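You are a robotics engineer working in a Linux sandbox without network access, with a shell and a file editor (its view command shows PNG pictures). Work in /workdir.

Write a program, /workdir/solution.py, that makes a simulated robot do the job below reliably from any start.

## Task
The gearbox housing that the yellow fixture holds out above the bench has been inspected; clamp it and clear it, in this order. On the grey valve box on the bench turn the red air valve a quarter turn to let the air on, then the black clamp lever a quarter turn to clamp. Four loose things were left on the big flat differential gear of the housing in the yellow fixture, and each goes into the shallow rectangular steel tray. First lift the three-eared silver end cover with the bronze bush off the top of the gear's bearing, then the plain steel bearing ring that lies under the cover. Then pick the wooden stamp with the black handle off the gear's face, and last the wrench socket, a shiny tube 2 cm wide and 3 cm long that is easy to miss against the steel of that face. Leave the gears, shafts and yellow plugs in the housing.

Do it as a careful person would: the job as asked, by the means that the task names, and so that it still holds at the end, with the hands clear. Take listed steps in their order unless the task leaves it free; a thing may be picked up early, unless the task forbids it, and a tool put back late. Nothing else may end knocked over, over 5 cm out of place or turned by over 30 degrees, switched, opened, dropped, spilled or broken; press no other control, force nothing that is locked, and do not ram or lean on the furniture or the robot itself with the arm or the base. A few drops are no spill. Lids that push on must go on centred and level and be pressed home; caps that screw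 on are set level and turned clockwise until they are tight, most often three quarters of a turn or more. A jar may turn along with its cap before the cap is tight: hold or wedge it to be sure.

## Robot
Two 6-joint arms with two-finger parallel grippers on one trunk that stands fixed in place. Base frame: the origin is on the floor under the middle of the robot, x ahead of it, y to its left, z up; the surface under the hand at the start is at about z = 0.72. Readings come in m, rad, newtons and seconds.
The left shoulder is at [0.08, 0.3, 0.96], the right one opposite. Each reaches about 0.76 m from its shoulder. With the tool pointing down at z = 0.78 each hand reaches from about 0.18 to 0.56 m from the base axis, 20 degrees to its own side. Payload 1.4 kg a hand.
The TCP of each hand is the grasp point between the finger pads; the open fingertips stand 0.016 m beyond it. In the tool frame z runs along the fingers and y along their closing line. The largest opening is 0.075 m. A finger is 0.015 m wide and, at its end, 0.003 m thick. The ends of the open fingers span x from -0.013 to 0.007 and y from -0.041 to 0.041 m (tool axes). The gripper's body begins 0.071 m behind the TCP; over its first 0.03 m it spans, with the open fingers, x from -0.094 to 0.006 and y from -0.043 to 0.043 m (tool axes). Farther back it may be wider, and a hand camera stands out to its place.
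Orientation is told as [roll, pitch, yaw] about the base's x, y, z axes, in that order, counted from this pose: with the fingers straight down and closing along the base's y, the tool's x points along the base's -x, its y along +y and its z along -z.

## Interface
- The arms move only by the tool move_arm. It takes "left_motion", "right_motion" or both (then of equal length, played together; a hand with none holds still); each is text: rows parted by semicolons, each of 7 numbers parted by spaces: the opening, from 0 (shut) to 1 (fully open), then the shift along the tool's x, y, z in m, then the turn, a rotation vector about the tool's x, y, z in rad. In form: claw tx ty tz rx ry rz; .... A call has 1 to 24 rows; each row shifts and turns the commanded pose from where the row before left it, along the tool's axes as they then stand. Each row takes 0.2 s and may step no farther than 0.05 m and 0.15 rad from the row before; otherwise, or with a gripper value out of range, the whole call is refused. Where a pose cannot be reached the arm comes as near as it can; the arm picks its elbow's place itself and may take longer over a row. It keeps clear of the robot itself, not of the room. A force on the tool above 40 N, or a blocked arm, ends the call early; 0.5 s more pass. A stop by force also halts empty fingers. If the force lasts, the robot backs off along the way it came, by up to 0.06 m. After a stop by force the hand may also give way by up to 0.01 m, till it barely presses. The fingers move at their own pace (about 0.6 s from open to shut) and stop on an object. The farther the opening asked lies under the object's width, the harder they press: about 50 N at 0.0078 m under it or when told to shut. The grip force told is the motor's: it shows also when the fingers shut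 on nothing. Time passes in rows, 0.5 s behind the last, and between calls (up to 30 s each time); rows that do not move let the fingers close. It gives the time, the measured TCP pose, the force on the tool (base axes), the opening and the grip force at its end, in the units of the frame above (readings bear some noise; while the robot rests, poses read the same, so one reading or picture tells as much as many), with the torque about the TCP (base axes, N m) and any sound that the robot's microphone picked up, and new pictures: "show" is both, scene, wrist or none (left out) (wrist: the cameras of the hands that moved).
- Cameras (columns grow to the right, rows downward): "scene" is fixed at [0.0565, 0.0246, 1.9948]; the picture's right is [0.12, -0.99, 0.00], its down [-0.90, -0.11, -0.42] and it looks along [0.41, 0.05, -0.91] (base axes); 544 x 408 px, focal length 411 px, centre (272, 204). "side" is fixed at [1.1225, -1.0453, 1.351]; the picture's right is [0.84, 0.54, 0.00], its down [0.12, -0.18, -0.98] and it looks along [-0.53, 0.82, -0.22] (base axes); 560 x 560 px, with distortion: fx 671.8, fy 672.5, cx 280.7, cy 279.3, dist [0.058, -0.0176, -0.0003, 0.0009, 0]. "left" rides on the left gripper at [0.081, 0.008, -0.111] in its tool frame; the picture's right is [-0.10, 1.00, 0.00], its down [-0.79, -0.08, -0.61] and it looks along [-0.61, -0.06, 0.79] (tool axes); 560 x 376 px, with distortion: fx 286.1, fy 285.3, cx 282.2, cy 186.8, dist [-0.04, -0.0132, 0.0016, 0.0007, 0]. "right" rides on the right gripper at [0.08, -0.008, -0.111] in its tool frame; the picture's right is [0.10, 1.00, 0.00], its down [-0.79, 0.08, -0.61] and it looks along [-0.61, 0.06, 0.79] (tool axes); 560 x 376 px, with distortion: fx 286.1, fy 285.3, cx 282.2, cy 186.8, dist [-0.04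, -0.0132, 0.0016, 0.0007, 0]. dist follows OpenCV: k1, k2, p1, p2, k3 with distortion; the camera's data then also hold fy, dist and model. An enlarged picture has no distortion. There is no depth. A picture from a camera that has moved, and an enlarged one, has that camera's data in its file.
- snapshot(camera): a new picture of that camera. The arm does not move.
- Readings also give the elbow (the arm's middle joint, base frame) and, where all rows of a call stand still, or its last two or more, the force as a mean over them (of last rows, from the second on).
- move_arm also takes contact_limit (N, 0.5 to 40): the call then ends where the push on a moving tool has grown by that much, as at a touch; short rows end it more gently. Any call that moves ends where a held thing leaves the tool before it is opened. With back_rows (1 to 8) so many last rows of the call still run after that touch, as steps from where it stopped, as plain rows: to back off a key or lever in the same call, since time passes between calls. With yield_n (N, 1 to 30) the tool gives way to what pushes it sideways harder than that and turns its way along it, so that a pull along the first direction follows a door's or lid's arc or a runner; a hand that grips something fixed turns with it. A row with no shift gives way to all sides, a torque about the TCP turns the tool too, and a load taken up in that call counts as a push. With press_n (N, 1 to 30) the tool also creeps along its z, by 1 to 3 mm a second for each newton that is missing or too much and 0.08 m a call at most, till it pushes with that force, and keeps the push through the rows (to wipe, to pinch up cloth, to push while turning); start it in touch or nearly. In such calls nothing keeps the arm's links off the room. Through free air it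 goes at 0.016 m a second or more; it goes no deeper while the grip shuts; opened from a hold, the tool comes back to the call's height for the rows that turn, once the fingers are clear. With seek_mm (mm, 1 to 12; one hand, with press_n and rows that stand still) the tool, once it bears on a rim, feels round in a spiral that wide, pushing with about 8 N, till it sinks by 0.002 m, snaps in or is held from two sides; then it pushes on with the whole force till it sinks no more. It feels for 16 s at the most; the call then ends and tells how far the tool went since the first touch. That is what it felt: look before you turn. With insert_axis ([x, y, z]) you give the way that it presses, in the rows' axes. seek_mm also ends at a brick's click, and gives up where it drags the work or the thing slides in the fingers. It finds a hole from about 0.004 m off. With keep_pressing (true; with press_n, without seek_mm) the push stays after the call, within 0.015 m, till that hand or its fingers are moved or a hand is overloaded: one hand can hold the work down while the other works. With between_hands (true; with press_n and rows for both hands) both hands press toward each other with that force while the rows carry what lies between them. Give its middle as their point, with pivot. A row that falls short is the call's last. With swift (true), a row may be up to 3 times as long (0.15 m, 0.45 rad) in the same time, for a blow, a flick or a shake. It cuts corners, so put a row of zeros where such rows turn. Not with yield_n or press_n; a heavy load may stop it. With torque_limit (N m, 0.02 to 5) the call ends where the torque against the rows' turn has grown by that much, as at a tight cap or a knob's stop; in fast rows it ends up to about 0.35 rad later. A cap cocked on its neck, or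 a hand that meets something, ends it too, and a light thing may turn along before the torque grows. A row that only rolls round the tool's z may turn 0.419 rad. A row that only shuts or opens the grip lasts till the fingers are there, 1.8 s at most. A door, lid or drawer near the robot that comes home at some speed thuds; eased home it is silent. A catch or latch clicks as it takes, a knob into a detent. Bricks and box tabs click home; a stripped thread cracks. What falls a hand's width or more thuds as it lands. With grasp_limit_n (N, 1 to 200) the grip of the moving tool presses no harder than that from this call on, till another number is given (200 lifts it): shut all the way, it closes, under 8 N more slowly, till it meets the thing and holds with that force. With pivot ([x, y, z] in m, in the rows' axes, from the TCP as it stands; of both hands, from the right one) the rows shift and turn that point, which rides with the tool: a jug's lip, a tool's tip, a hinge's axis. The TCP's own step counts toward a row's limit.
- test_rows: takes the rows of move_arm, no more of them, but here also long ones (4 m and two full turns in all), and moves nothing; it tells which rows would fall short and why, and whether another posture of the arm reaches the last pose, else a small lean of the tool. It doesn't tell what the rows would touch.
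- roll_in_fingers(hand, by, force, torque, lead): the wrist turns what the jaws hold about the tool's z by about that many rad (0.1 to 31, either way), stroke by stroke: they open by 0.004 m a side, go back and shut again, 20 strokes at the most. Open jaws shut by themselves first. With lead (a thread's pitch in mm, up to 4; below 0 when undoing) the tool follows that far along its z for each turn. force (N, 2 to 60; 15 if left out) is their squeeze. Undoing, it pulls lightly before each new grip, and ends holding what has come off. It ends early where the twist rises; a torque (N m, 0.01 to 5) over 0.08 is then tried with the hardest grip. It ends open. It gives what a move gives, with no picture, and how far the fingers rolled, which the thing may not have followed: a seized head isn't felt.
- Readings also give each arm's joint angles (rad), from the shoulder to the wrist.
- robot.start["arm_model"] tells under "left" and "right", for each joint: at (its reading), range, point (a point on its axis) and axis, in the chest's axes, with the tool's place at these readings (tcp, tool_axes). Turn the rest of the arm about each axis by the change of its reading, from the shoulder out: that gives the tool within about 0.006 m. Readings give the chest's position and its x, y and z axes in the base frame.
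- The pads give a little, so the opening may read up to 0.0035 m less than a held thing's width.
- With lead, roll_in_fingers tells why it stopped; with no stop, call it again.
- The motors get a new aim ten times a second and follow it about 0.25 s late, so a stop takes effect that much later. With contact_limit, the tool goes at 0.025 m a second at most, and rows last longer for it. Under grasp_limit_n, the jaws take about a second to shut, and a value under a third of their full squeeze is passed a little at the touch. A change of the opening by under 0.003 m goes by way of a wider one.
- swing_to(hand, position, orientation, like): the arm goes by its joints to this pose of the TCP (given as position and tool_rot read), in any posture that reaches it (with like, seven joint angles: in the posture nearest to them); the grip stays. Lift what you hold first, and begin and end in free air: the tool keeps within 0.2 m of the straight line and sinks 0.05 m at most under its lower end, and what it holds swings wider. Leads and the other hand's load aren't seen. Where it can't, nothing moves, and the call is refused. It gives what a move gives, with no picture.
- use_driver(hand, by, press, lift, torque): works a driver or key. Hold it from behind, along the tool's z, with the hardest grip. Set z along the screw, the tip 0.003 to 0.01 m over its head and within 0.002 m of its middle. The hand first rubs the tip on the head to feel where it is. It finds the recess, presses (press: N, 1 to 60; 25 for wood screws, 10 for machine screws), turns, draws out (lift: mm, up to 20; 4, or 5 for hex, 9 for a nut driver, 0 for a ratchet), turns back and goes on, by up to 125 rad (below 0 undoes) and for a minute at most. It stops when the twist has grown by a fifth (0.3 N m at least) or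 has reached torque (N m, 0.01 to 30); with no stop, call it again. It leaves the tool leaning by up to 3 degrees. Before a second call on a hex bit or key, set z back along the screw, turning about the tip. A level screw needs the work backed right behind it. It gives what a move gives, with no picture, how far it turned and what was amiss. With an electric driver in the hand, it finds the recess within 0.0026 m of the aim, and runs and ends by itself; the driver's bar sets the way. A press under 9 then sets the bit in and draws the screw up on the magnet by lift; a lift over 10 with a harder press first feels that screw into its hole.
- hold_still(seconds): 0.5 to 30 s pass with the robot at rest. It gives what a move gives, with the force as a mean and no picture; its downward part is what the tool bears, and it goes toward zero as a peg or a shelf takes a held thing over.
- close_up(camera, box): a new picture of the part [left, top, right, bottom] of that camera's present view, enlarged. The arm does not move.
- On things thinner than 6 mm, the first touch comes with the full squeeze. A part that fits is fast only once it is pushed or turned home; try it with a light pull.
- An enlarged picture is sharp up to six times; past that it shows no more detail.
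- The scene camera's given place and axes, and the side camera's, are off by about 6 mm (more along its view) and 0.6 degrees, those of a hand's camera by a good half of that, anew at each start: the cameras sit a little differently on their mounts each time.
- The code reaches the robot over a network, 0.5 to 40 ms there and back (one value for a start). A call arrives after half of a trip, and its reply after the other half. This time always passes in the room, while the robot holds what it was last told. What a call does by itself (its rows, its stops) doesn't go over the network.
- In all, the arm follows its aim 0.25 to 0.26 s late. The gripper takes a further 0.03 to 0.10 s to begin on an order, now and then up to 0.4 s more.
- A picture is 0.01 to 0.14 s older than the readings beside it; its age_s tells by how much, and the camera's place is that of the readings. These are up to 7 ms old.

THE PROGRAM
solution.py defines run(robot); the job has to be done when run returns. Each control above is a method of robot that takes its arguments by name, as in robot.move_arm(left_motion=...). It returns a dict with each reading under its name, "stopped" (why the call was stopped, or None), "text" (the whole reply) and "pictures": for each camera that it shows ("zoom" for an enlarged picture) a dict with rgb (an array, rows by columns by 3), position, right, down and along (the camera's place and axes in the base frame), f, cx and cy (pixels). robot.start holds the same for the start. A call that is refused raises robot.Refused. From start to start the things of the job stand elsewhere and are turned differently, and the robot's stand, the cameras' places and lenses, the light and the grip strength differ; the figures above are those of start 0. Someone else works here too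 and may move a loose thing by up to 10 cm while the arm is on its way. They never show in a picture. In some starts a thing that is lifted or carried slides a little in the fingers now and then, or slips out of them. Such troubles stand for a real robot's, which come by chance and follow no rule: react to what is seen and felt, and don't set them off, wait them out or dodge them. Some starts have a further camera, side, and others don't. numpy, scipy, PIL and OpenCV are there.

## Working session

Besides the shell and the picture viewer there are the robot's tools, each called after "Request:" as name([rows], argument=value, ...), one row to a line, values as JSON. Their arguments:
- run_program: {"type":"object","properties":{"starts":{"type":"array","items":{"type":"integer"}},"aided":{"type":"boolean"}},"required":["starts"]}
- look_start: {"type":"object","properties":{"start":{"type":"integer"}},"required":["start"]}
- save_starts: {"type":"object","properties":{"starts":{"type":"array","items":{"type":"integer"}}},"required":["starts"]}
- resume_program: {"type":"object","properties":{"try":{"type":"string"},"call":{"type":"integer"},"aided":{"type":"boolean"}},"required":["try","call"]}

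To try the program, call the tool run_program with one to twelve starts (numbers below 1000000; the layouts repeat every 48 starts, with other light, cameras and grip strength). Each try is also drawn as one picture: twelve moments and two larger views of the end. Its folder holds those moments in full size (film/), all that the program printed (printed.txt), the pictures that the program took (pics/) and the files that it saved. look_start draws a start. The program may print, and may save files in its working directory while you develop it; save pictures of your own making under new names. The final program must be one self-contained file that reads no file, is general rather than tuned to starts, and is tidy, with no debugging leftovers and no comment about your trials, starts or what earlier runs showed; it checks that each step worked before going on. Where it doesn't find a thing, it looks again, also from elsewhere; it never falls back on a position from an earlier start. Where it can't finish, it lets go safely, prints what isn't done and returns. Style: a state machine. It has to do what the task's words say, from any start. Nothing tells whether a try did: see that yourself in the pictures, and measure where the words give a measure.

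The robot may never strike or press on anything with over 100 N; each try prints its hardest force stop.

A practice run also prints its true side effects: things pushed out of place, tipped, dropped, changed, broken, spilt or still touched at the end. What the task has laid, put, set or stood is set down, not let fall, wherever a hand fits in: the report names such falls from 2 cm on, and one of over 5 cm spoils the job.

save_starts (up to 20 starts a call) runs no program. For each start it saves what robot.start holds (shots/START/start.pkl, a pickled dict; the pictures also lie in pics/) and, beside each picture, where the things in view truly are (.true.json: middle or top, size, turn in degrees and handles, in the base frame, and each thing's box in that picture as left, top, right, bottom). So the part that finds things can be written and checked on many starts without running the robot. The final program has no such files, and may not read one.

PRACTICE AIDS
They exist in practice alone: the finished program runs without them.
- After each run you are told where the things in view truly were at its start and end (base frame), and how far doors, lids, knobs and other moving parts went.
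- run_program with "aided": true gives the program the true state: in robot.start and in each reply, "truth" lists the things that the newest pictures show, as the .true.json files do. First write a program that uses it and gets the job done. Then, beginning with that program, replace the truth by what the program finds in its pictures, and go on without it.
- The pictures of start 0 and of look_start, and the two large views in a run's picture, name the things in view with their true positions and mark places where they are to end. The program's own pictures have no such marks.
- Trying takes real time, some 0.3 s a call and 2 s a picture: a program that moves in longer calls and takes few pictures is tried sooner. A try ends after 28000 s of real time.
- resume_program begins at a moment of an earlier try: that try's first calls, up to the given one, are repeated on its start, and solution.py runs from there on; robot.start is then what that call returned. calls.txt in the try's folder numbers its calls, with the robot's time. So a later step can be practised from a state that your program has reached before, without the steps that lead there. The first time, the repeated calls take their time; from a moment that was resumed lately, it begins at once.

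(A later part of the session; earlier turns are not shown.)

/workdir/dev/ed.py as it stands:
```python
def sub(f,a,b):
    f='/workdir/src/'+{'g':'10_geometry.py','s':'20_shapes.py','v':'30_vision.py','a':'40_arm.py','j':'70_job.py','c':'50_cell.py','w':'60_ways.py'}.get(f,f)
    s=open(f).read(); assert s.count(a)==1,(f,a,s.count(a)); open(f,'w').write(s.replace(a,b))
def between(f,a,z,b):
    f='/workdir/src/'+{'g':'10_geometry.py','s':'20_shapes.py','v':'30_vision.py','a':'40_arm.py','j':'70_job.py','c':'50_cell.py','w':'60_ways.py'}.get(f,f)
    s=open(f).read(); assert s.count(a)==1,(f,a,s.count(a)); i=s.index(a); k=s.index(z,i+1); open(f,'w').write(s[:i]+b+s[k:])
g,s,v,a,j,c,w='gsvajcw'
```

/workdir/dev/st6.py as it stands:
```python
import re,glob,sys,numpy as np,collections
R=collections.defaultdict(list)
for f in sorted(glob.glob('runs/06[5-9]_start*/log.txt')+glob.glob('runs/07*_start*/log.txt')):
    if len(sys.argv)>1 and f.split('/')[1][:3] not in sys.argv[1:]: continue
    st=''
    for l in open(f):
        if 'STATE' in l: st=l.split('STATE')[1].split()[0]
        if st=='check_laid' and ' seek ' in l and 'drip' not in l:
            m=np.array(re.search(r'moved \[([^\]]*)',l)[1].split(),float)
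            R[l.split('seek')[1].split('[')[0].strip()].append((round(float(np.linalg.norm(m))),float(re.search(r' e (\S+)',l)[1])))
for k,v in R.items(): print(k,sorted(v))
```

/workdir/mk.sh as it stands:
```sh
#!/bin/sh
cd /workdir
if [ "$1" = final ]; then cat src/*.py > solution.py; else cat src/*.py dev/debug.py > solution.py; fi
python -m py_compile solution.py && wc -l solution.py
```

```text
truly, at the end (base frame, m): red air valve middle [0.596, -0.13, 0.794], turned to 90.0 degrees (shut 0.0, open 90.0); black clamp lever middle [0.58, -0.271, 0.794], turned to -0.0 degrees (shut 0.0, open 90.0); bearing end cover middle [0.358, -0.144, 0.734], turned -139.0 degrees; steel drip tray middle [0.365, -0.104, 0.732], turned -22.0 degrees; bearing outer ring middle [0.354, -0.053, 0.732], turned -108.0 degrees; inspection stamp middle [0.423, -0.071, 0.758], turned -101.0 degrees; socket middle [0.306, -0.118, 0.734], turned -161.0 degrees; differential gear middle [0.627, 0.249, 1.111], turned -39.0 degrees; taper roller bearing middle [0.56, 0.31, 0.735], turned -90.0 degrees; taper roller bearing middle [0.56, 0.23, 0.735], turned -60.0 degrees; taper roller bearing middle [0.56, 0.15, 0.735], turned -30.0 degrees; short-pinion output shaft middle [0.682, 0.135, 1.082], turned -22.0 degrees; blue parts tray middle [0.61, 0.19, 0.729], turned -90.0 degrees; taper roller bearing middle [0.56, 0.07, 0.735], turned 0.0 degrees; gearbox housing middle [0.706, 0.218, 1.061], turned -39.0 degrees; wide-gear output shaft middle [0.758, 0.261, 1.079], turned -5.0 degrees
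truly, parts that move: red air valve turns from 0 (shut) to 90 (open) degrees: 0 at the start, 0 to 90 on the way, 90 at the end; black clamp lever turns from 0 (shut) to 90 (open) degrees: 90 at the start, -0 to 90 on the way, -0 at the end; plugs drawer slides from 0 (shut) to 360 (open) mm: 0 at the start, 0 to 0 on the way, 0 at the end; bolts drawer slides from 0 (shut) to 360 (open) mm: 0 at the start, 0 to 0 on the way, 0 at the end; gauge plunger slides from 0 (shut) to 37 (open) mm: -0 at the start, -0 to -0 on the way, -0 at the end; bronze bush slides from 0 (shut) to 11 (open) mm: 0 at the start, 0 to 0 on the way, 0 at the end; yellow clamp jaw slides from -3 (shut) to 40 (open) mm: 0.7 at the start, 0.7 to 0.7 on the way, 0.7 at the end; gauge lifting lever turns from 0 (shut) to 60 (open) degrees: -0 at the start, -0 to -0 on the way, -0 at the end
All done.
[369.2] END real 458

start 7011: the program ran to its end; ended at 444 s after 283 calls; force stops 0; side effects: none; picture: runs/068_start7011/film.png
truly, at the start (base frame, m): red air valve middle [0.58, -0.146, 0.794], turned to 0.0 degrees (shut 0.0, open 90.0); black clamp lever middle [0.596, -0.255, 0.794], turned to 90.0 degrees (shut 0.0, open 90.0); bearing end cover middle [0.63, 0.246, 1.227], turned -90.0 degrees; steel drip tray middle [0.353, -0.22, 0.732], turned -61.0 degrees; bearing outer ring middle [0.627, 0.249, 1.209], turned -90.0 degrees; inspection stamp middle [0.558, 0.208, 1.195], turned -59.0 degrees; socket middle [0.565, 0.29, 1.175], turned -90.0 degrees; taper roller bearing middle [0.56, 0.31, 0.735], turned -90.0 degrees; taper roller bearing middle [0.56, 0.23, 0.735], turned -60.0 degrees; taper roller bearing middle [0.56, 0.15, 0.735], turned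 -30.0 degrees; blue parts tray middle [0.61, 0.19, 0.729], turned -90.0 degrees; plugs drawer middle [0.386, -0.07, 0.597], slid to 0.0 (shut 0.0, open 0.36); taper roller bearing middle [0.56, 0.07, 0.735], turned 0.0 degrees; bolts drawer middle [0.386, -0.57, 0.597], slid to 0.0 (shut 0.0, open 0.36); differential gear middle [0.627, 0.249, 1.111], turned -39.0 degrees; gauge plunger middle [0.64, -0.63, 0.801], slid to -0.0 (shut 0.0, open 0.037)
truly, at the end (base frame, m): red air valve middle [0.596, -0.13, 0.794], turned to 90.0 degrees (shut 0.0, open 90.0); black clamp lever middle [0.58, -0.271, 0.794], turned to -0.0 degrees (shut 0.0, open 90.0); bearing end cover middle [0.325, -0.26, 0.734], turned -149.0 degrees; steel drip tray middle [0.353, -0.22, 0.732], turned -61.0 degrees; bearing outer ring middle [0.383, -0.173, 0.732], turned 139.0 degrees; inspection stamp middle [0.405, -0.239, 0.758], turned -110.0 degrees; socket middle [0.292, -0.2, 0.738], turned -138.0 degrees; differential gear middle [0.627, 0.249, 1.111], turned -39.0 degrees; taper roller bearing middle [0.56, 0.31, 0.735], turned -90.0 degrees; taper roller bearing middle [0.56, 0.23, 0.735], turned -60.0 degrees; taper roller bearing middle [0.56, 0.15, 0.735], turned -30.0 degrees; short-pinion output shaft middle [0.682, 0.135, 1.082], turned -22.0 degrees; blue parts tray middle [0.61, 0.19, 0.729], turned -90.0 degrees; bronze bush middle [0.325, -0.26, 0.745], slid to 0.0 (shut 0.0, open 0.011); taper roller bearing middle [0.56, 0.07, 0.735], turned 0.0 degrees; gearbox housing middle [0.706, 0.218, 1.061], turned -39.0 degrees
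truly, parts that move: red air valve turns from 0 (shut) to 90 (open) degrees: 0 at the start, 0 to 90 on the way, 90 at the end; black clamp lever turns from 0 (shut) to 90 (open) degrees: 90 at the start, -0 to 90 on the way, -0 at the end; plugs drawer slides from 0 (shut) to 360 (open) mm: 0 at the start, 0 to 0 on the way, 0 at the end; bolts drawer slides from 0 (shut) to 360 (open) mm: 0 at the start, 0 to 0 on the way, 0 at the end; gauge plunger slides from 0 (shut) to 37 (open) mm: -0 at the start, -0 to -0 on the way, -0 at the end; gauge lifting lever turns from 0 (shut) to 60 (open) degrees: -0 at the start, -0 to -0 on the way, -0 at the end; bronze bush slides from 0 (shut) to 11 (open) mm: 0 at the start, 0 to 0 on the way, 0 at the end; yellow clamp jaw slides from -3 (shut) to 40 (open) mm: 0.7 at the start, 0.7 to 0.7 on the way, 0.7 at the end
Setback: the left arm stopped in row 24 (left hand): the held thing left the tool; the commanded pose is now the measured one.
All done.
[443.6] END real 511

start 7013: the program ran to its end; ended at 395 s after 256 calls; force stops 0; side effects: none; picture: runs/068_start7013/film.png
truly, at the start (base frame, m): red air valve middle [0.58, -0.146, 0.794], turned to 0.0 degrees (shut 0.0, open 90.0); black clamp lever middle [0.596, -0.255, 0.794], turned to 90.0 degrees (shut 0.0, open 90.0); bearing end cover middle [0.63, 0.246, 1.227], turned -90.0 degrees; steel drip tray middle [0.379, -0.176, 0.732], turned -131.0 degrees; bearing outer ring middle [0.627, 0.249, 1.209], turned -90.0 degrees; inspection stamp middle [0.558, 0.208, 1.195], turned -59.0 degrees; socket middle [0.565, 0.29, 1.175], turned -90.0 degrees; taper roller bearing middle [0.56, 0.31, 0.735], turned -90.0 degrees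; taper roller bearing middle [0.56, 0.23, 0.735], turned -60.0 degrees; taper roller bearing middle [0.56, 0.15, 0.735], turned -30.0 degrees; blue parts tray middle [0.61, 0.19, 0.729], turned -90.0 degrees; plugs drawer middle [0.386, -0.07, 0.597], slid to 0.0 (shut 0.0, open 0.36); taper roller bearing middle [0.56, 0.07, 0.735], turned 0.0 degrees; differential gear middle [0.627, 0.249, 1.111], turned -39.0 degrees; gauge power key middle [0.628, -0.63, 0.855], slid to -0.0 (shut 0.0, open 0.002); gauge plunger middle [0.64, -0.63, 0.801], slid to -0.0 (shut 0.0, open 0.037)
truly, at the end (base frame, m): red air valve middle [0.596, -0.13, 0.794], turned to 90.0 degrees (shut 0.0, open 90.0); black clamp lever middle [0.58, -0.271, 0.794], turned to -0.0 degrees (shut 0.0, open 90.0); bearing end cover middle [0.397, -0.212, 0.734], turned -143.0 degrees; steel drip tray middle [0.379, -0.176, 0.732], turned -131.0 degrees; bearing outer ring middle [0.36, -0.12, 0.732], turned -122.0 degrees; inspection stamp middle [0.308, -0.167, 0.758], turned -119.0 degrees; socket middle [0.467, -0.191, 0.738], turned -132.0 degrees; differential gear middle [0.627, 0.249, 1.111], turned -39.0 degrees; taper roller bearing middle [0.56, 0.15, 0.735], turned -30.0 degrees; short-pinion output shaft middle [0.682, 0.135, 1.082], turned -22.0 degrees; blue parts tray middle [0.61, 0.19, 0.729], turned -90.0 degrees; taper roller bearing middle [0.56, 0.07, 0.735], turned 0.0 degrees; gearbox housing middle [0.706, 0.218, 1.061], turned -39.0 degrees; wide-gear output shaft middle [0.758, 0.261, 1.079], turned -5.0 degrees; bolts drawer middle [0.386, -0.57, 0.597], slid to 0.0 (shut 0.0, open 0.36); gauge plunger middle [0.64, -0.63, 0.801], slid to -0.0 (shut 0.0, open 0.037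)
truly, parts that move: red air valve turns from 0 (shut) to 90 (open) degrees: 0 at the start, 0 to 90 on the way, 90 at the end; black clamp lever turns from 0 (shut) to 90 (open) degrees: 90 at the start, -0 to 90 on the way, -0 at the end; plugs drawer slides from 0 (shut) to 360 (open) mm: 0 at the start, 0 to 0 on the way, 0 at the end; gauge power key slides from 0 (shut) to 2 (open) mm: -0 at the start, -0 to -0 on the way, -0 at the end; gauge plunger slides from 0 (shut) to 37 (open) mm: -0 at the start, -0 to -0 on the way, -0 at the end; bronze bush slides from 0 (shut) to 11 (open) mm: 0 at the start, 0 to 0 on the way, 0 at the end; bolts drawer slides from 0 (shut) to 360 (open) mm: 0 at the start, 0 to 0 on the way, 0 at the end; yellow clamp jaw slides from -3 (shut) to 40 (open) mm: 0.7 at the start, 0.7 to 0.7 on the way, 0.7 at the end
All done.
[395.3] END real 469

start 7014: the program ran to its end; ended at 387 s after 249 calls; force stops 0; side effects: none; picture: runs/068_start7014/film.png
truly, at the start (base frame, m): red air valve middle [0.58, -0.146, 0.794], turned to 0.0 degrees (shut 0.0, open 90.0); black clamp lever middle [0.596, -0.255, 0.794], turned to 90.0 degrees (shut 0.0, open 90.0); bearing end cover middle [0.63, 0.246, 1.227], turned -90.0 degrees; steel drip tray middle [0.414, -0.189, 0.732], turned 174.0 degrees; bearing outer ring middle [0.627, 0.249, 1.209], turned -90.0 degrees; inspection stamp middle [0.558, 0.208, 1.195], turned -59.0 degrees; socket middle [0.565, 0.29, 1.175], turned -90.0 degrees; taper roller bearing middle [0.56, 0.31, 0.735], turned -90.0 degrees; taper roller bearing middle [0.56, 0.23, 0.735], turned -60.0 degrees; taper roller bearing middle [0.56, 0.15, 0.735], turned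 -30.0 degrees; blue parts tray middle [0.61, 0.19, 0.729], turned -90.0 degrees; plugs drawer middle [0.386, -0.07, 0.597], slid to 0.0 (shut 0.0, open 0.36); taper roller bearing middle [0.56, 0.07, 0.735], turned 0.0 degrees; bolts drawer middle [0.386, -0.57, 0.597], slid to 0.0 (shut 0.0, open 0.36); differential gear middle [0.627, 0.249, 1.111], turned -39.0 degrees; gauge plunger middle [0.64, -0.63, 0.801], slid to -0.0 (shut 0.0, open 0.037)
truly, at the end (base frame, m): red air valve middle [0.596, -0.13, 0.794], turned to 90.0 degrees (shut 0.0, open 90.0); black clamp lever middle [0.58, -0.271, 0.794], turned to -0.0 degrees (shut 0.0, open 90.0); bearing end cover middle [0.407, -0.232, 0.734], turned -122.0 degrees; steel drip tray middle [0.411, -0.192, 0.732], turned 174.0 degrees; bearing outer ring middle [0.387, -0.143, 0.732], turned -97.0 degrees; inspection stamp middle [0.461, -0.139, 0.758], turned -103.0 degrees; socket middle [0.342, -0.261, 0.738], turned -130.0 degrees; differential gear middle [0.627, 0.249, 1.111], turned -39.0 degrees; taper roller bearing middle [0.56, 0.31, 0.735], turned -90.0 degrees; taper roller bearing middle [0.56, 0.15, 0.735], turned -30.0 degrees; short-pinion output shaft middle [0.682, 0.135, 1.082], turned -22.0 degrees; blue parts tray middle [0.61, 0.19, 0.729], turned -90.0 degrees; taper roller bearing middle [0.56, 0.07, 0.735], turned 0.0 degrees; gearbox housing middle [0.706, 0.218, 1.061], turned -39.0 degrees; wide-gear output shaft middle [0.758, 0.261, 1.079], turned -5.0 degrees; bronze bush middle [0.407, -0.232, 0.745], slid to 0.0 (shut 0.0, open 0.011)
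truly, parts that move: red air valve turns from 0 (shut) to 90 (open) degrees: 0 at the start, 0 to 90 on the way, 90 at the end; black clamp lever turns from 0 (shut) to 90 (open) degrees: 90 at the start, -0 to 90 on the way, -0 at the end; plugs drawer slides from 0 (shut) to 360 (open) mm: 0 at the start, 0 to 0 on the way, 0 at the end; bolts drawer slides from 0 (shut) to 360 (open) mm: 0 at the start, 0 to 0 on the way, 0 at the end; gauge plunger slides from 0 (shut) to 37 (open) mm: -0 at the start, -0 to -0 on the way, -0 at the end; bronze bush slides from 0 (shut) to 11 (open) mm: 0 at the start, 0 to 0 on the way, 0 at the end; yellow clamp jaw slides from -3 (shut) to 40 (open) mm: 0.7 at the start, 0.7 to 0.7 on the way, 0.7 at the end; gauge lifting lever turns from 0 (shut) to 60 (open) degrees: -0 at the start, -0 to -0 on the way, -0 at the end
All done.
[386.5] END real 479

start 7017: the program ran to its end; ended at 363 s after 235 calls; force stops 0; side effects: none; picture: runs/068_start7017/film.png
truly, at the start (base frame, m): red air valve middle [0.58, -0.096, 0.794], turned to 0.0 degrees (shut 0.0, open 90.0); black clamp lever middle [0.596, -0.205, 0.794], turned to 90.0 degrees (shut 0.0, open 90.0); bearing end cover middle [0.63, 0.296, 1.227], turned -90.0 degrees; steel drip tray middle [0.362, -0.097, 0.732], turned -71.0 degrees; bearing outer ring middle [0.627, 0.299, 1.209], turned -90.0 degrees; inspection stamp middle [0.558, 0.258, 1.195], turned -59.0 degrees; socket middle [0.565, 0.34, 1.175], turned -90.0 degrees; taper roller bearing middle [0.56, 0.28, 0.735], turned -60.0 degrees; taper roller bearing middle [0.56, 0.36, 0.735], turned -90.0 degrees; taper roller bearing middle [0.56, 0.2, 0.735], turned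 -30.0 degrees; taper roller bearing middle [0.56, 0.12, 0.735], turned 0.0 degrees; blue parts tray middle [0.61, 0.24, 0.729], turned -90.0 degrees; gauge power key middle [0.628, -0.58, 0.855], slid to -0.0 (shut 0.0, open 0.002); gauge plunger middle [0.64, -0.58, 0.801], slid to -0.0 (shut 0.0, open 0.037); differential gear middle [0.627, 0.299, 1.111], turned -39.0 degrees; plugs drawer middle [0.386, -0.02, 0.597], slid to 0.0 (shut 0.0, open 0.36)
truly, at the end (base frame, m): red air valve middle [0.596, -0.08, 0.794], turned to 90.0 degrees (shut 0.0, open 90.0); black clamp lever middle [0.58, -0.221, 0.794], turned to -0.0 degrees (shut 0.0, open 90.0); bearing end cover middle [0.412, -0.105, 0.734], turned -141.0 degrees; steel drip tray middle [0.362, -0.097, 0.732], turned -71.0 degrees; bearing outer ring middle [0.31, -0.079, 0.732], turned -88.0 degrees; inspection stamp middle [0.318, -0.148, 0.758], turned -122.0 degrees; socket middle [0.409, -0.033, 0.738], turned -161.0 degrees; differential gear middle [0.627, 0.299, 1.111], turned -39.0 degrees; taper roller bearing middle [0.56, 0.28, 0.735], turned -60.0 degrees; taper roller bearing middle [0.56, 0.36, 0.735], turned -90.0 degrees; taper roller bearing middle [0.56, 0.2, 0.735], turned -30.0 degrees; short-pinion output shaft middle [0.682, 0.185, 1.082], turned -22.0 degrees; blue parts tray middle [0.61, 0.24, 0.729], turned -90.0 degrees; taper roller bearing middle [0.56, 0.12, 0.735], turned 0.0 degrees; gauge power key middle [0.628, -0.58, 0.855], slid to -0.0 (shut 0.0, open 0.002); gearbox housing middle [0.706, 0.268, 1.061], turned -39.0 degrees
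truly, parts that move: red air valve turns from 0 (shut) to 90 (open) degrees: 0 at the start, 0 to 90 on the way, 90 at the end; black clamp lever turns from 0 (shut) to 90 (open) degrees: 90 at the start, -0 to 90 on the way, -0 at the end; gauge power key slides from 0 (shut) to 2 (open) mm: -0 at the start, -0 to -0 on the way, -0 at the end; gauge plunger slides from 0 (shut) to 37 (open) mm: -0 at the start, -0 to -0 on the way, -0 at the end; plugs drawer slides from 0 (shut) to 360 (open) mm: 0 at the start, 0 to 0 on the way, 0 at the end; bronze bush slides from 0 (shut) to 11 (open) mm: 0 at the start, 0 to 0 on the way, 0 at the end; bolts drawer slides from 0 (shut) to 360 (open) mm: 0 at the start, 0 to 0 on the way, 0 at the end; yellow clamp jaw slides from -3 (shut) to 40 (open) mm: 0.7 at the start, 0.7 to 0.7 on the way, 0.7 at the end
All done.
[362.8] END real 451

start 7019: the program ran to its end; ended at 381 s after 244 calls; force stops 0; side effects: none; picture: runs/068_start7019/film.png
truly, at the start (base frame, m): red air valve middle [0.58, -0.096, 0.794], turned to 0.0 degrees (shut 0.0, open 90.0); black clamp lever middle [0.596, -0.205, 0.794], turned to 90.0 degrees (shut 0.0, open 90.0); bearing end cover middle [0.63, 0.296, 1.227], turned -90.0 degrees; steel drip tray middle [0.361, -0.131, 0.732], turned 41.0 degrees; bearing outer ring middle [0.627, 0.299, 1.209], turned -90.0 degrees; inspection stamp middle [0.558, 0.258, 1.195], turned -59.0 degrees; socket middle [0.565, 0.34, 1.175], turned -90.0 degrees; taper roller bearing middle [0.56, 0.28, 0.735], turned -60.0 degrees; taper roller bearing middle [0.56, 0.36, 0.735], turned -90.0 degrees; taper roller bearing middle [0.56, 0.2, 0.735], turned -30.0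 degrees; taper roller bearing middle [0.56, 0.12, 0.735], turned 0.0 degrees; blue parts tray middle [0.61, 0.24, 0.729], turned -90.0 degrees; bolts drawer middle [0.386, -0.52, 0.597], slid to 0.0 (shut 0.0, open 0.36); gauge power key middle [0.628, -0.58, 0.855], slid to -0.0 (shut 0.0, open 0.002); gauge plunger middle [0.64, -0.58, 0.801], slid to -0.0 (shut 0.0, open 0.037); differential gear middle [0.627, 0.299, 1.111], turned -39.0 degrees
truly, at the end (base frame, m): red air valve middle [0.596, -0.08, 0.794], turned to 90.0 degrees (shut 0.0, open 90.0); black clamp lever middle [0.58, -0.221, 0.794], turned to -0.0 degrees (shut 0.0, open 90.0); bearing end cover middle [0.366, -0.17, 0.734], turned -145.0 degrees; steel drip tray middle [0.361, -0.131, 0.732], turned 41.0 degrees; bearing outer ring middle [0.34, -0.072, 0.732], turned -133.0 degrees; inspection stamp middle [0.295, -0.115, 0.758], turned -124.0 degrees; socket middle [0.426, -0.149, 0.738], turned -100.0 degrees; differential gear middle [0.627, 0.299, 1.111], turned -39.0 degrees; taper roller bearing middle [0.56, 0.28, 0.735], turned -60.0 degrees; taper roller bearing middle [0.56, 0.36, 0.735], turned -90.0 degrees; taper roller bearing middle [0.56, 0.2, 0.735], turned -30.0 degrees; short-pinion output shaft middle [0.682, 0.185, 1.082], turned -22.0 degrees; blue parts tray middle [0.61, 0.24, 0.729], turned -90.0 degrees; taper roller bearing middle [0.56, 0.12, 0.735], turned 0.0 degrees; gearbox housing middle [0.706, 0.268, 1.061], turned -39.0 degrees; wide-gear output shaft middle [0.758, 0.311, 1.079], turned -5.0 degrees
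truly, parts that move: red air valve turns from 0 (shut) to 90 (open) degrees: 0 at the start, 0 to 90 on the way, 90 at the end; black clamp lever turns from 0 (shut) to 90 (open) degrees: 90 at the start, -0 to 90 on the way, -0 at the end; bolts drawer slides from 0 (shut) to 360 (open) mm: 0 at the start, 0 to 0 on the way, 0 at the end; gauge power key slides from 0 (shut) to 2 (open) mm: -0 at the start, -0 to -0 on the way, -0 at the end; gauge plunger slides from 0 (shut) to 37 (open) mm: -0 at the start, -0 to -0 on the way, -0 at the end; plugs drawer slides from 0 (shut) to 360 (open) mm: 0 at the start, 0 to 0 on the way, 0 at the end; bronze bush slides from 0 (shut) to 11 (open) mm: 0 at the start, 0 to 0 on the way, 0 at the end; yellow clamp jaw slides from -3 (shut) to 40 (open) mm: 0.7 at the start, 0.7 to 0.7 on the way, 0.7 at the end
All done.
[381.1] END real 468

start 7020: the program ran to its end; ended at 362 s after 232 calls; force stops 0; side effects: none; picture: runs/068_start7020/film.png
truly, at the start (base frame, m): red air valve middle [0.58, -0.146, 0.794], turned to 0.0 degrees (shut 0.0, open 90.0); black clamp lever middle [0.596, -0.255, 0.794], turned to 90.0 degrees (shut 0.0, open 90.0); bearing end cover middle [0.63, 0.246, 1.227], turned -90.0 degrees; steel drip tray middle [0.411, -0.115, 0.732], turned -9.0 degrees; bearing outer ring middle [0.627, 0.249, 1.209], turned -90.0 degrees; inspection stamp middle [0.558, 0.208, 1.195], turned -59.0 degrees; socket middle [0.565, 0.29, 1.175], turned -90.0 degrees; taper roller bearing middle [0.56, 0.31, 0.735], turned -90.0 degrees; taper roller bearing middle [0.56, 0.23, 0.735], turned -60.0 degrees; taper roller bearing middle [0.56, 0.15, 0.735], turned -30.0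 degrees; blue parts tray middle [0.61, 0.19, 0.729], turned -90.0 degrees; plugs drawer middle [0.386, -0.07, 0.597], slid to 0.0 (shut 0.0, open 0.36); taper roller bearing middle [0.56, 0.07, 0.735], turned 0.0 degrees; differential gear middle [0.627, 0.249, 1.111], turned -39.0 degrees; gauge plunger middle [0.64, -0.63, 0.801], slid to -0.0 (shut 0.0, open 0.037)
truly, at the end (base frame, m): red air valve middle [0.596, -0.13, 0.794], turned to 90.0 degrees (shut 0.0, open 90.0); black clamp lever middle [0.58, -0.271, 0.794], turned to -0.0 degrees (shut 0.0, open 90.0); bearing end cover middle [0.421, -0.154, 0.734], turned -120.0 degrees; steel drip tray middle [0.411, -0.115, 0.732], turned -9.0 degrees; bearing outer ring middle [0.392, -0.068, 0.732], turned -92.0 degrees; inspection stamp middle [0.458, -0.055, 0.758], turned -96.0 degrees; socket middle [0.34, -0.169, 0.738], turned -123.0 degrees; differential gear middle [0.627, 0.249, 1.111], turned -39.0 degrees; taper roller bearing middle [0.56, 0.31, 0.735], turned -90.0 degrees; taper roller bearing middle [0.56, 0.23, 0.735], turned -60.0 degrees; taper roller bearing middle [0.56, 0.15, 0.735], turned -30.0 degrees; short-pinion output shaft middle [0.682, 0.135, 1.082], turned -22.0 degrees; blue parts tray middle [0.61, 0.19, 0.729], turned -90.0 degrees; taper roller bearing middle [0.56, 0.07, 0.735], turned 0.0 degrees; gearbox housing middle [0.706, 0.218, 1.061], turned -39.0 degrees; bolts drawer middle [0.386, -0.57, 0.597], slid to 0.0 (shut 0.0, open 0.36)
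truly, parts that move: red air valve turns from 0 (shut) to 90 (open) degrees: 0 at the start, 0 to 90 on the way, 90 at the end; black clamp lever turns from 0 (shut) to 90 (open) degrees: 90 at the start, -0 to 90 on the way, -0 at the end; plugs drawer slides from 0 (shut) to 360 (open) mm: 0 at the start, 0 to 0 on the way, 0 at the end; gauge plunger slides from 0 (shut) to 37 (open) mm: -0 at the start, -0 to -0 on the way, -0 at the end; bronze bush slides from 0 (shut) to 11 (open) mm: 0 at the start, 0 to 0 on the way, 0 at the end; bolts drawer slides from 0 (shut) to 360 (open) mm: 0 at the start, 0 to 0 on the way, 0 at the end; yellow clamp jaw slides from -3 (shut) to 40 (open) mm: 0.7 at the start, 0.7 to 0.7 on the way, 0.7 at the end; gauge lifting lever turns from 0 (shut) to 60 (open) degrees: -0 at the start, -0 to -0 on the way, -0 at the end
All done.
[362.0] END real 451

start 7025: the program ran to its end; ended at 376 s after 239 calls; force stops 0; side effects: none; picture: runs/068_start7025/film.png
truly, at the start (base frame, m): red air valve middle [0.58, -0.146, 0.794], turned to 0.0 degrees (shut 0.0, open 90.0); black clamp lever middle [0.596, -0.255, 0.794], turned to 90.0 degrees (shut 0.0, open 90.0); bearing end cover middle [0.63, 0.246, 1.227], turned -90.0 degrees; steel drip tray middle [0.334, -0.069, 0.732], turned 166.0 degrees; bearing outer ring middle [0.627, 0.249, 1.209], turned -90.0 degrees; inspection stamp middle [0.558, 0.208, 1.195], turned -59.0 degrees; socket middle [0.565, 0.29, 1.175], turned -90.0 degrees; taper roller bearing middle [0.56, 0.31, 0.735], turned -90.0 degrees; taper roller bearing middle [0.56, 0.23, 0.735], turned -60.0 degrees; taper roller bearing middle [0.56, 0.15, 0.735],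 turned -30.0 degrees; blue parts tray middle [0.61, 0.19, 0.729], turned -90.0 degrees; plugs drawer middle [0.386, -0.07, 0.597], slid to 0.0 (shut 0.0, open 0.36); taper roller bearing middle [0.56, 0.07, 0.735], turned 0.0 degrees; bolts drawer middle [0.386, -0.57, 0.597], slid to 0.0 (shut 0.0, open 0.36); differential gear middle [0.627, 0.249, 1.111], turned -39.0 degrees; gauge plunger middle [0.64, -0.63, 0.801], slid to -0.0 (shut 0.0, open 0.037)
truly, at the end (base frame, m): red air valve middle [0.596, -0.13, 0.794], turned to 90.0 degrees (shut 0.0, open 90.0); black clamp lever middle [0.58, -0.271, 0.794], turned to -0.0 degrees (shut 0.0, open 90.0); bearing end cover middle [0.341, -0.118, 0.734], turned -137.0 degrees; steel drip tray middle [0.334, -0.069, 0.732], turned 166.0 degrees; bearing outer ring middle [0.314, -0.028, 0.732], turned -86.0 degrees; inspection stamp middle [0.381, -0.022, 0.758], turned -102.0 degrees; socket middle [0.271, -0.127, 0.738], turned -157.0 degrees; differential gear middle [0.627, 0.249, 1.111], turned -39.0 degrees; taper roller bearing middle [0.56, 0.31, 0.735], turned -90.0 degrees; taper roller bearing middle [0.56, 0.23, 0.735], turned -60.0 degrees; taper roller bearing middle [0.56, 0.15, 0.735], turned -30.0 degrees; short-pinion output shaft middle [0.682, 0.135, 1.082], turned -22.0 degrees; blue parts tray middle [0.61, 0.19, 0.729], turned -90.0 degrees; taper roller bearing middle [0.56, 0.07, 0.735], turned 0.0 degrees; gearbox housing middle [0.706, 0.218, 1.061], turned -39.0 degrees; wide-gear output shaft middle [0.758, 0.261, 1.079], turned -5.0 degrees
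truly, parts that move: red air valve turns from 0 (shut) to 90 (open) degrees: 0 at the start, 0 to 90 on the way, 90 at the end; black clamp lever turns from 0 (shut) to 90 (open) degrees: 90 at the start, -0 to 90 on the way, -0 at the end; plugs drawer slides from 0 (shut) to 360 (open) mm: 0 at the start, 0 to 0 on the way, 0 at the end; bolts drawer slides from 0 (shut) to 360 (open) mm: 0 at the start, 0 to 0 on the way, 0 at the end; gauge plunger slides from 0 (shut) to 37 (open) mm: -0 at the start, -0 to -0 on the way, -0 at the end; gauge lifting lever turns from 0 (shut) to 60 (open) degrees: -0 at the start, -0 to -0 on the way, -0 at the end; bronze bush slides from 0 (shut) to 11 (open) mm: 0 at the start, 0 to 0 on the way, 0 at the end; yellow clamp jaw slides from -3 (shut) to 40 (open) mm: 0.7 at the start, 0.7 to 0.7 on the way, 0.7 at the end
All done.
[376.0] END real 450

start 7026: the program ran to its end; ended at 375 s after 245 calls; force stops 0; side effects: none; picture: runs/068_start7026/film.png
truly, at the start (base frame, m): red air valve middle [0.58, -0.146, 0.794], turned to 0.0 degrees (shut 0.0, open 90.0); black clamp lever middle [0.596, -0.255, 0.794], turned to 90.0 degrees (shut 0.0, open 90.0); bearing end cover middle [0.63, 0.246, 1.227], turned -90.0 degrees; steel drip tray middle [0.345, -0.179, 0.732], turned 107.0 degrees; bearing outer ring middle [0.627, 0.249, 1.209], turned -90.0 degrees; inspection stamp middle [0.558, 0.208, 1.195], turned -59.0 degrees; socket middle [0.565, 0.29, 1.175], turned -90.0 degrees; taper roller bearing middle [0.56, 0.31, 0.735], turned -90.0 degrees; taper roller bearing middle [0.56, 0.23, 0.735], turned -60.0 degrees; taper roller bearing middle [0.56, 0.15, 0.735],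 turned -30.0 degrees; blue parts tray middle [0.61, 0.19, 0.729], turned -90.0 degrees; plugs drawer middle [0.386, -0.07, 0.597], slid to 0.0 (shut 0.0, open 0.36); taper roller bearing middle [0.56, 0.07, 0.735], turned 0.0 degrees; bolts drawer middle [0.386, -0.57, 0.597], slid to 0.0 (shut 0.0, open 0.36); differential gear middle [0.627, 0.249, 1.111], turned -39.0 degrees; gauge plunger middle [0.64, -0.63, 0.801], slid to -0.0 (shut 0.0, open 0.037)
truly, at the end (base frame, m): red air valve middle [0.596, -0.13, 0.794], turned to 90.0 degrees (shut 0.0, open 90.0); black clamp lever middle [0.58, -0.271, 0.794], turned to -0.0 degrees (shut 0.0, open 90.0); bearing end cover middle [0.387, -0.178, 0.734], turned -146.0 degrees; steel drip tray middle [0.345, -0.179, 0.732], turned 107.0 degrees; bearing outer ring middle [0.292, -0.152, 0.732], turned -105.0 degrees; inspection stamp middle [0.299, -0.22, 0.758], turned -126.0 degrees; socket middle [0.391, -0.105, 0.738], turned -135.0 degrees; differential gear middle [0.627, 0.249, 1.111], turned -39.0 degrees; taper roller bearing middle [0.56, 0.31, 0.735], turned -90.0 degrees; taper roller bearing middle [0.56, 0.23, 0.735], turned -60.0 degrees; taper roller bearing middle [0.56, 0.15, 0.735], turned -30.0 degrees; short-pinion output shaft middle [0.682, 0.135, 1.082], turned -22.0 degrees; blue parts tray middle [0.61, 0.19, 0.729], turned -90.0 degrees; taper roller bearing middle [0.56, 0.07, 0.735], turned 0.0 degrees; gearbox housing middle [0.706, 0.218, 1.061], turned -39.0 degrees; wide-gear output shaft middle [0.758, 0.261, 1.079], turned -5.0 degrees
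truly, parts that move: red air valve turns from 0 (shut) to 90 (open) degrees: 0 at the start, 0 to 90 on the way, 90 at the end; black clamp lever turns from 0 (shut) to 90 (open) degrees: 90 at the start, 0 to 90 on the way, -0 at the end; plugs drawer slides from 0 (shut) to 360 (open) mm: 0 at the start, 0 to 0 on the way, 0 at the end; bolts drawer slides from 0 (shut) to 360 (open) mm: 0 at the start, 0 to 0 on the way, 0 at the end; gauge plunger slides from 0 (shut) to 37 (open) mm: -0 at the start, -0 to -0 on the way, -0 at the end; bronze bush slides from 0 (shut) to 11 (open) mm: 0 at the start, 0 to 0 on the way, 0 at the end; yellow clamp jaw slides from -3 (shut) to 40 (open) mm: 0.7 at the start, 0.7 to 0.7 on the way, 0.7 at the end; gauge lifting lever turns from 0 (shut) to 60 (open) degrees: -0 at the start, -0 to -0 on the way, -0 at the end
All done.
[375.5] END real 460
```

```bash
cd /workdir && python dev/st6.py 068; grep -c "STATE search" runs/068*/log.txt | tr '\n' ' '; echo; grep -A22 "STATE lay_down socket" runs/068_start7009/log.txt | cut -c1-170; ls runs/068_start7009 | grep -v "^d0\|^look"; grep -h "TROUBLE\|heard\|STOP" runs/068*/log.txt | cut -c9-120 | sort | uniq -c
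```

```text
bearing end cover [(2, 0.46), (3, 0.42), (3, 0.47), (4, 0.44), (4, 0.47), (5, 0.4), (5, 0.42), (6, 0.47), (7, 0.4), (7, 0.45), (8, 0.4), (8, 0.45)]
bearing outer ring [(2, 0.83), (2, 0.92), (3, 0.7), (4, 0.67), (4, 0.87), (5, 0.85), (5, 0.96), (6, 0.87), (7, 0.78), (8, 0.85), (9, 0.65), (13, 0.85)]
inspection stamp [(2, 0.66), (3, 0.6), (3, 0.72), (4, 0.52), (4, 0.55), (4, 0.56), (5, 0.58), (6, 0.64), (6, 0.7), (7, 0.69), (9, 0.59), (10, 0.57)]
socket [(1, 0.27), (1, 0.62), (5, 0.43), (7, 0.32), (7, 0.46), (8, 0.13), (10, 0.3), (10, 0.33), (13, 0.41), (14, 0.27), (16, 0.22), (18, 0.23), (18, 0.28), (19, 0.26), (19, 0.31), (21, 0.16)]
runs/068_start6008/log.txt:0 runs/068_start6020/log.txt:1 runs/068_start7008/log.txt:0 runs/068_start7009/log.txt:0 runs/068_start7011/log.txt:1 runs/068_start7013/log.txt:0 runs/068_start7014/log.txt:1 runs/068_start7017/log.txt:0 runs/068_start7019/log.txt:1 runs/068_start7020/log.txt:0 runs/068_start7025/log.txt:0 runs/068_start7026/log.txt:0 
[338.7] STATE lay_down socket real 425
[338.7]   plan_place [307.5 -94.2 750.2] [-54.3  48.    0. ] gap 5.4 local [-60. -16.   4.]
[351.0]   move [307.5 -94.2 830.2] dip 48 miss [-0.2 -1.7 -3.3] lag [-1.8 -2.8 -2.7] w 19.9 elbow 2.004
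[351.0]     TRUTH socket [303. -97. 820.] -116.0 tilt 28 [0.8, 0.839]
[351.0]   register tray 61 e 0.67 off [ 4.  12.7  0.3] [-0.8  0.6  4.4] change [-1.7  0.8 -2.7] [0.2 0.  0.3] q [ 1.2 -0.4  0.4  0.7  1.6 -3.4] [8.7 9.7 1.6]
[351.0]   seek steel drip tray [] at [366.  -97.9 720. ] yaw -22 moved [-0.  0.  0.] e 0.67 t 0.00
[353.9]   move [307.5 -94.2 810.2] dip 48 miss [2.5 0.2 0.3] lag [ 0.8 -2.4 -2.5] w 19.9 elbow 2.004
[355.4]   move [307.5 -94.2 782.7] dip 48 miss [-0.9  3.2 -2.1] lag [-0.2  0.7 -4.6] w 19.9 elbow 2.009
[357.1]   move [307.5 -94.2 754.7] dip 48 miss [ 0.5 -0.   0.7] lag [ 0.3  0.7 -3.9] w 19.9 elbow 2.032
[358.0]   move [307.5 -94.2 744.2] dip 48 miss [-0.5  1.8 -6.9] lag [-0.5  1.8 -7. ] w 20.6 elbow 2.033
[359.4]   jaws 0.56 0.0418 F [-1.2  2.2  2.3]
[361.7]   move [299.7 -83.3 797.1] dip 48 miss [-1.5  0.3  2.9] lag [-1.6  0.3  2.9] w 41.8 elbow 2.075
[362.9]   move [295.8 -78.  830.2] dip 48 miss [1.2 0.2 1. ] lag [-0.4  0.5  3.9] w 41.8 elbow 2.079
[362.9] STATE check_laid socket real 453
[364.9]   move [307.7 -16.7 880. ] dip 82 miss [ 1.5 -1.  -7. ] lag [ 1.1 -0.5 -3.1] w 74.7 elbow 1.44
[364.9]     TRUTH socket [ 306. -118.  734.] -161.0 tilt 90 [0.719, 0.75]
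[364.9]   register tray 62 e 0.67 off [ 4.7 11.   5.2] [-1.8  0.7  4.5] change [-0.1 -2.   3. ] [-0.4 -0.1 -0.1] q [ 1.3 -0.5  0.3  1.   2.  -3.2] [8.7 7.6 2.8]
[364.9]   seek steel drip tray [] at [366.6 -98.4 720. ] yaw -22 moved [ 0.5 -0.5  0. ] e 0.67 t 0.00
[364.9]   seek socket [63] at [296.5 -83.5 724. ] yaw -16 moved [-8.   6.5  0. ] e 0.30 t 0.00
[364.9] STATE withdraw  real 456
[369.2]   move [370.8 274.4 990. ] dip 55 miss [-0.3 -0.2  5.7] lag [ 0.8 -0.8  2.5] w 74.7 elbow 2.072
[369.2] END real 458
calls.txt
film
film.png
log.txt
moves.txt
pics
printed.txt
solution.py
      1   STOP stopped in row 24 (left hand): the held thing left the tool; the commanded pose is now the measured one
      1   STOP stopped in row 4 (left hand): the arm was blocked; the commanded pose is now the measured one
      1   STOP stopped in row 5 (left hand): the held thing left the tool; the commanded pose is now the measured one
     24   heard heard: click
      1   heard heard: thud
      1 TROUBLE the left arm stopped in row 24 (left hand): the held thing left the tool; the commanded pose is now the 
```

```bash
cd /workdir && grep -B5 -A4 "row 5 (left hand): the held\|row 4 (left hand): the arm" runs/068*/log.txt | cut -c15-200; for s in 6020 7014 7019; do grep -A30 "STATE search socket" runs/068_start$s/log.txt | grep "recognise\|STATE" | cut -c1-130; done
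```

```text
6008/log.txt-[148.6]   move [ 333.4 -215.7  837.3] dip 40 miss [ 4.3 -9.8 -4.5] lag [ 1.4 -8.7 10.4] w 28.7 elbow 1.602
6008/log.txt-[148.6]     TRUTH bearing end cover [ 340. -190.  810.] -153.0 tilt 21 [0.783, 0.836]
6008/log.txt-[148.6]   register tray 27 e 0.63 off [ 16.9  27.5 -30.3] [ 1.5 10.2 -1.2] change [ 5.6  2.4 -1.8] [ 1.4  3.1 -0.1] q [-1.6  0.5 -0.2 10.  -2.1  0.4] [22.6 -5.2  1.1]
6008/log.txt-[148.6]   seek steel drip tray [] at [ 303.9 -190.5  720. ] yaw 18 moved [-2.5 -2.9  0. ] e 0.68 t 0.00
6008/log.txt-[151.6]   move [ 333.4 -215.7  817.3] dip 40 miss [-2.   0.4 -2.9] lag [-0.4 -7.7  7.6] w 28.7 elbow 1.62
6008/log.txt:[153.4]   STOP stopped in row 4 (left hand): the arm was blocked; the commanded pose is now the measured one
6008/log.txt-[153.4]   move [ 333.4 -215.7  802. ] dip 40 miss [ 3.7 -3.7  4.5] lag [0. 0. 0.] w 28.7 elbow 1.649
6008/log.txt-[155.0]   move [ 333.4 -215.7  774. ] dip 40 miss [ 1.5 -0.9 -1.5] lag [ 1.5 -0.8 -1.4] w 28.7 elbow 1.66
6008/log.txt-[156.4]   move [ 333.4 -215.7  751.3] dip 40 miss [ -4.1   8.6 -13.9] lag [ -3.3   7.3 -15.3] w 29.3 elbow 1.646
6008/log.txt-[157.7]   jaws 0.6 0.0452 F [-2.1  4.6  2.7]

7008/log.txt-[213.3]   register tray 39 e 0.46 off [ 7.4 -1.8 -1.5] [-0.1  1.2  2.1] change [-0.3  2.4 -1.7] [ 0.2 -0.   0.4] q [ 0.4 -0.2 -0.7  2.   0.5 -1.9] [ 8.3 -3.1 -0.6]
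7008/log.txt-[213.3]   seek steel drip tray [] at [372.8 -38.8 720. ] yaw -38 moved [-1.2 -0.3  0. ] e 0.54 t 0.00
7008/log.txt-[216.2]   move [367.6  18.3 801.3] dip 40 miss [ 1.2  1.2 -0.6] lag [ 5.3 -5.7  5.9] w 67.4 elbow 2.435
7008/log.txt-[217.4]   move [367.6  18.3 786.4] dip 40 miss [-3.3  4.  -4.5] lag [ 2.  -1.6  1.4] w 67.4 elbow 2.438
7008/log.txt-[219.1]   move [367.6  18.3 758.4] dip 40 miss [ 1.6 -0.1  0.8] lag [ 3.6 -1.8  2.1] w 67.4 elbow 2.459
7008/log.txt:[220.7]   STOP stopped in row 5 (left hand): the held thing left the tool; the commanded pose is now the measured one
7008/log.txt-[221.8]   jaws 1.0 0.0748 F [ 0.   0.8 -2.4]
7008/log.txt-[224.7]   move [357.5  29.9 786.1] dip 40 miss [0.  1.2 1.8] lag [0.  1.3 1.8] w 74.8 elbow 2.51
7008/log.txt-[225.8]   move [354.5  33.4 821.3] dip 40 miss [-0.5 -1.  -0.4] lag [-0.4  0.2  1.4] w 74.8 elbow 2.515
7008/log.txt-[225.8] STATE check_laid bearing ring real 267
[450.9] STATE search socket real 528
[457.1]   recognise socket 85 spot [ 360.7 -191.3  720. ] foot [ 357.5 -192.3  719.5] tilt 3 e 0.44
[457.1]   recognise socket 86 spot [453.9 -98.2 720. ] foot [ 470.1 -108.1  720. ] tilt 83 e 0.30
[460.3]   recognise socket 89 spot [ 360.7 -191.3  720. ] foot [ 357.3 -192.3  719.5] tilt 3 e 0.44
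[460.3]   recognise socket 90 spot [453.9 -98.2 720. ] foot [463.6 -97.9 720. ] tilt 84 e 0.25
[463.3]   recognise socket 93 spot [ 360.7 -191.3  720. ] foot [ 357.7 -192.5  719.4] tilt 4 e 0.46
[463.3]   recognise socket 94 spot [453.9 -98.2 720. ] foot [463.6 -97.9 720. ] tilt 85 e 0.24
[463.3]   recognise socket 95 spot [ 356.3 -186.7  720. ] foot [ 357.6 -192.2  719.5] tilt 3 e 0.46
[463.3] STATE withdraw  real 543
[376.4] STATE search socket real 472
[382.8]   recognise socket 69 spot [ 345.7 -259.1  720. ] foot [ 341.3 -265.7  719.8] tilt 1 e 0.60
[382.8] STATE withdraw  real 477
[363.5] STATE search socket real 453
[369.8]   recognise socket 67 spot [ 430.7 -164.3  720. ] foot [ 431.2 -159.5  719.9] tilt 0 e 0.57
[372.9]   recognise socket 70 spot [ 430.7 -164.3  720. ] foot [ 431.1 -159.7  719.9] tilt 1 e 0.57
[375.8]   recognise socket 73 spot [ 430.7 -164.3  720. ] foot [ 431.1 -159.7  719.8] tilt 1 e 0.59
[375.8] STATE withdraw  real 466
```

```bash
cd /workdir/dev && export PYTHONPATH=.:$PYTHONPATH && python -c "
from ed import *
sub(j,'if fit.edges > 0.26 and','if fit.edges > 0.36 and')
"; cd ..; ./mk.sh
```

```text
1938 solution.py
```

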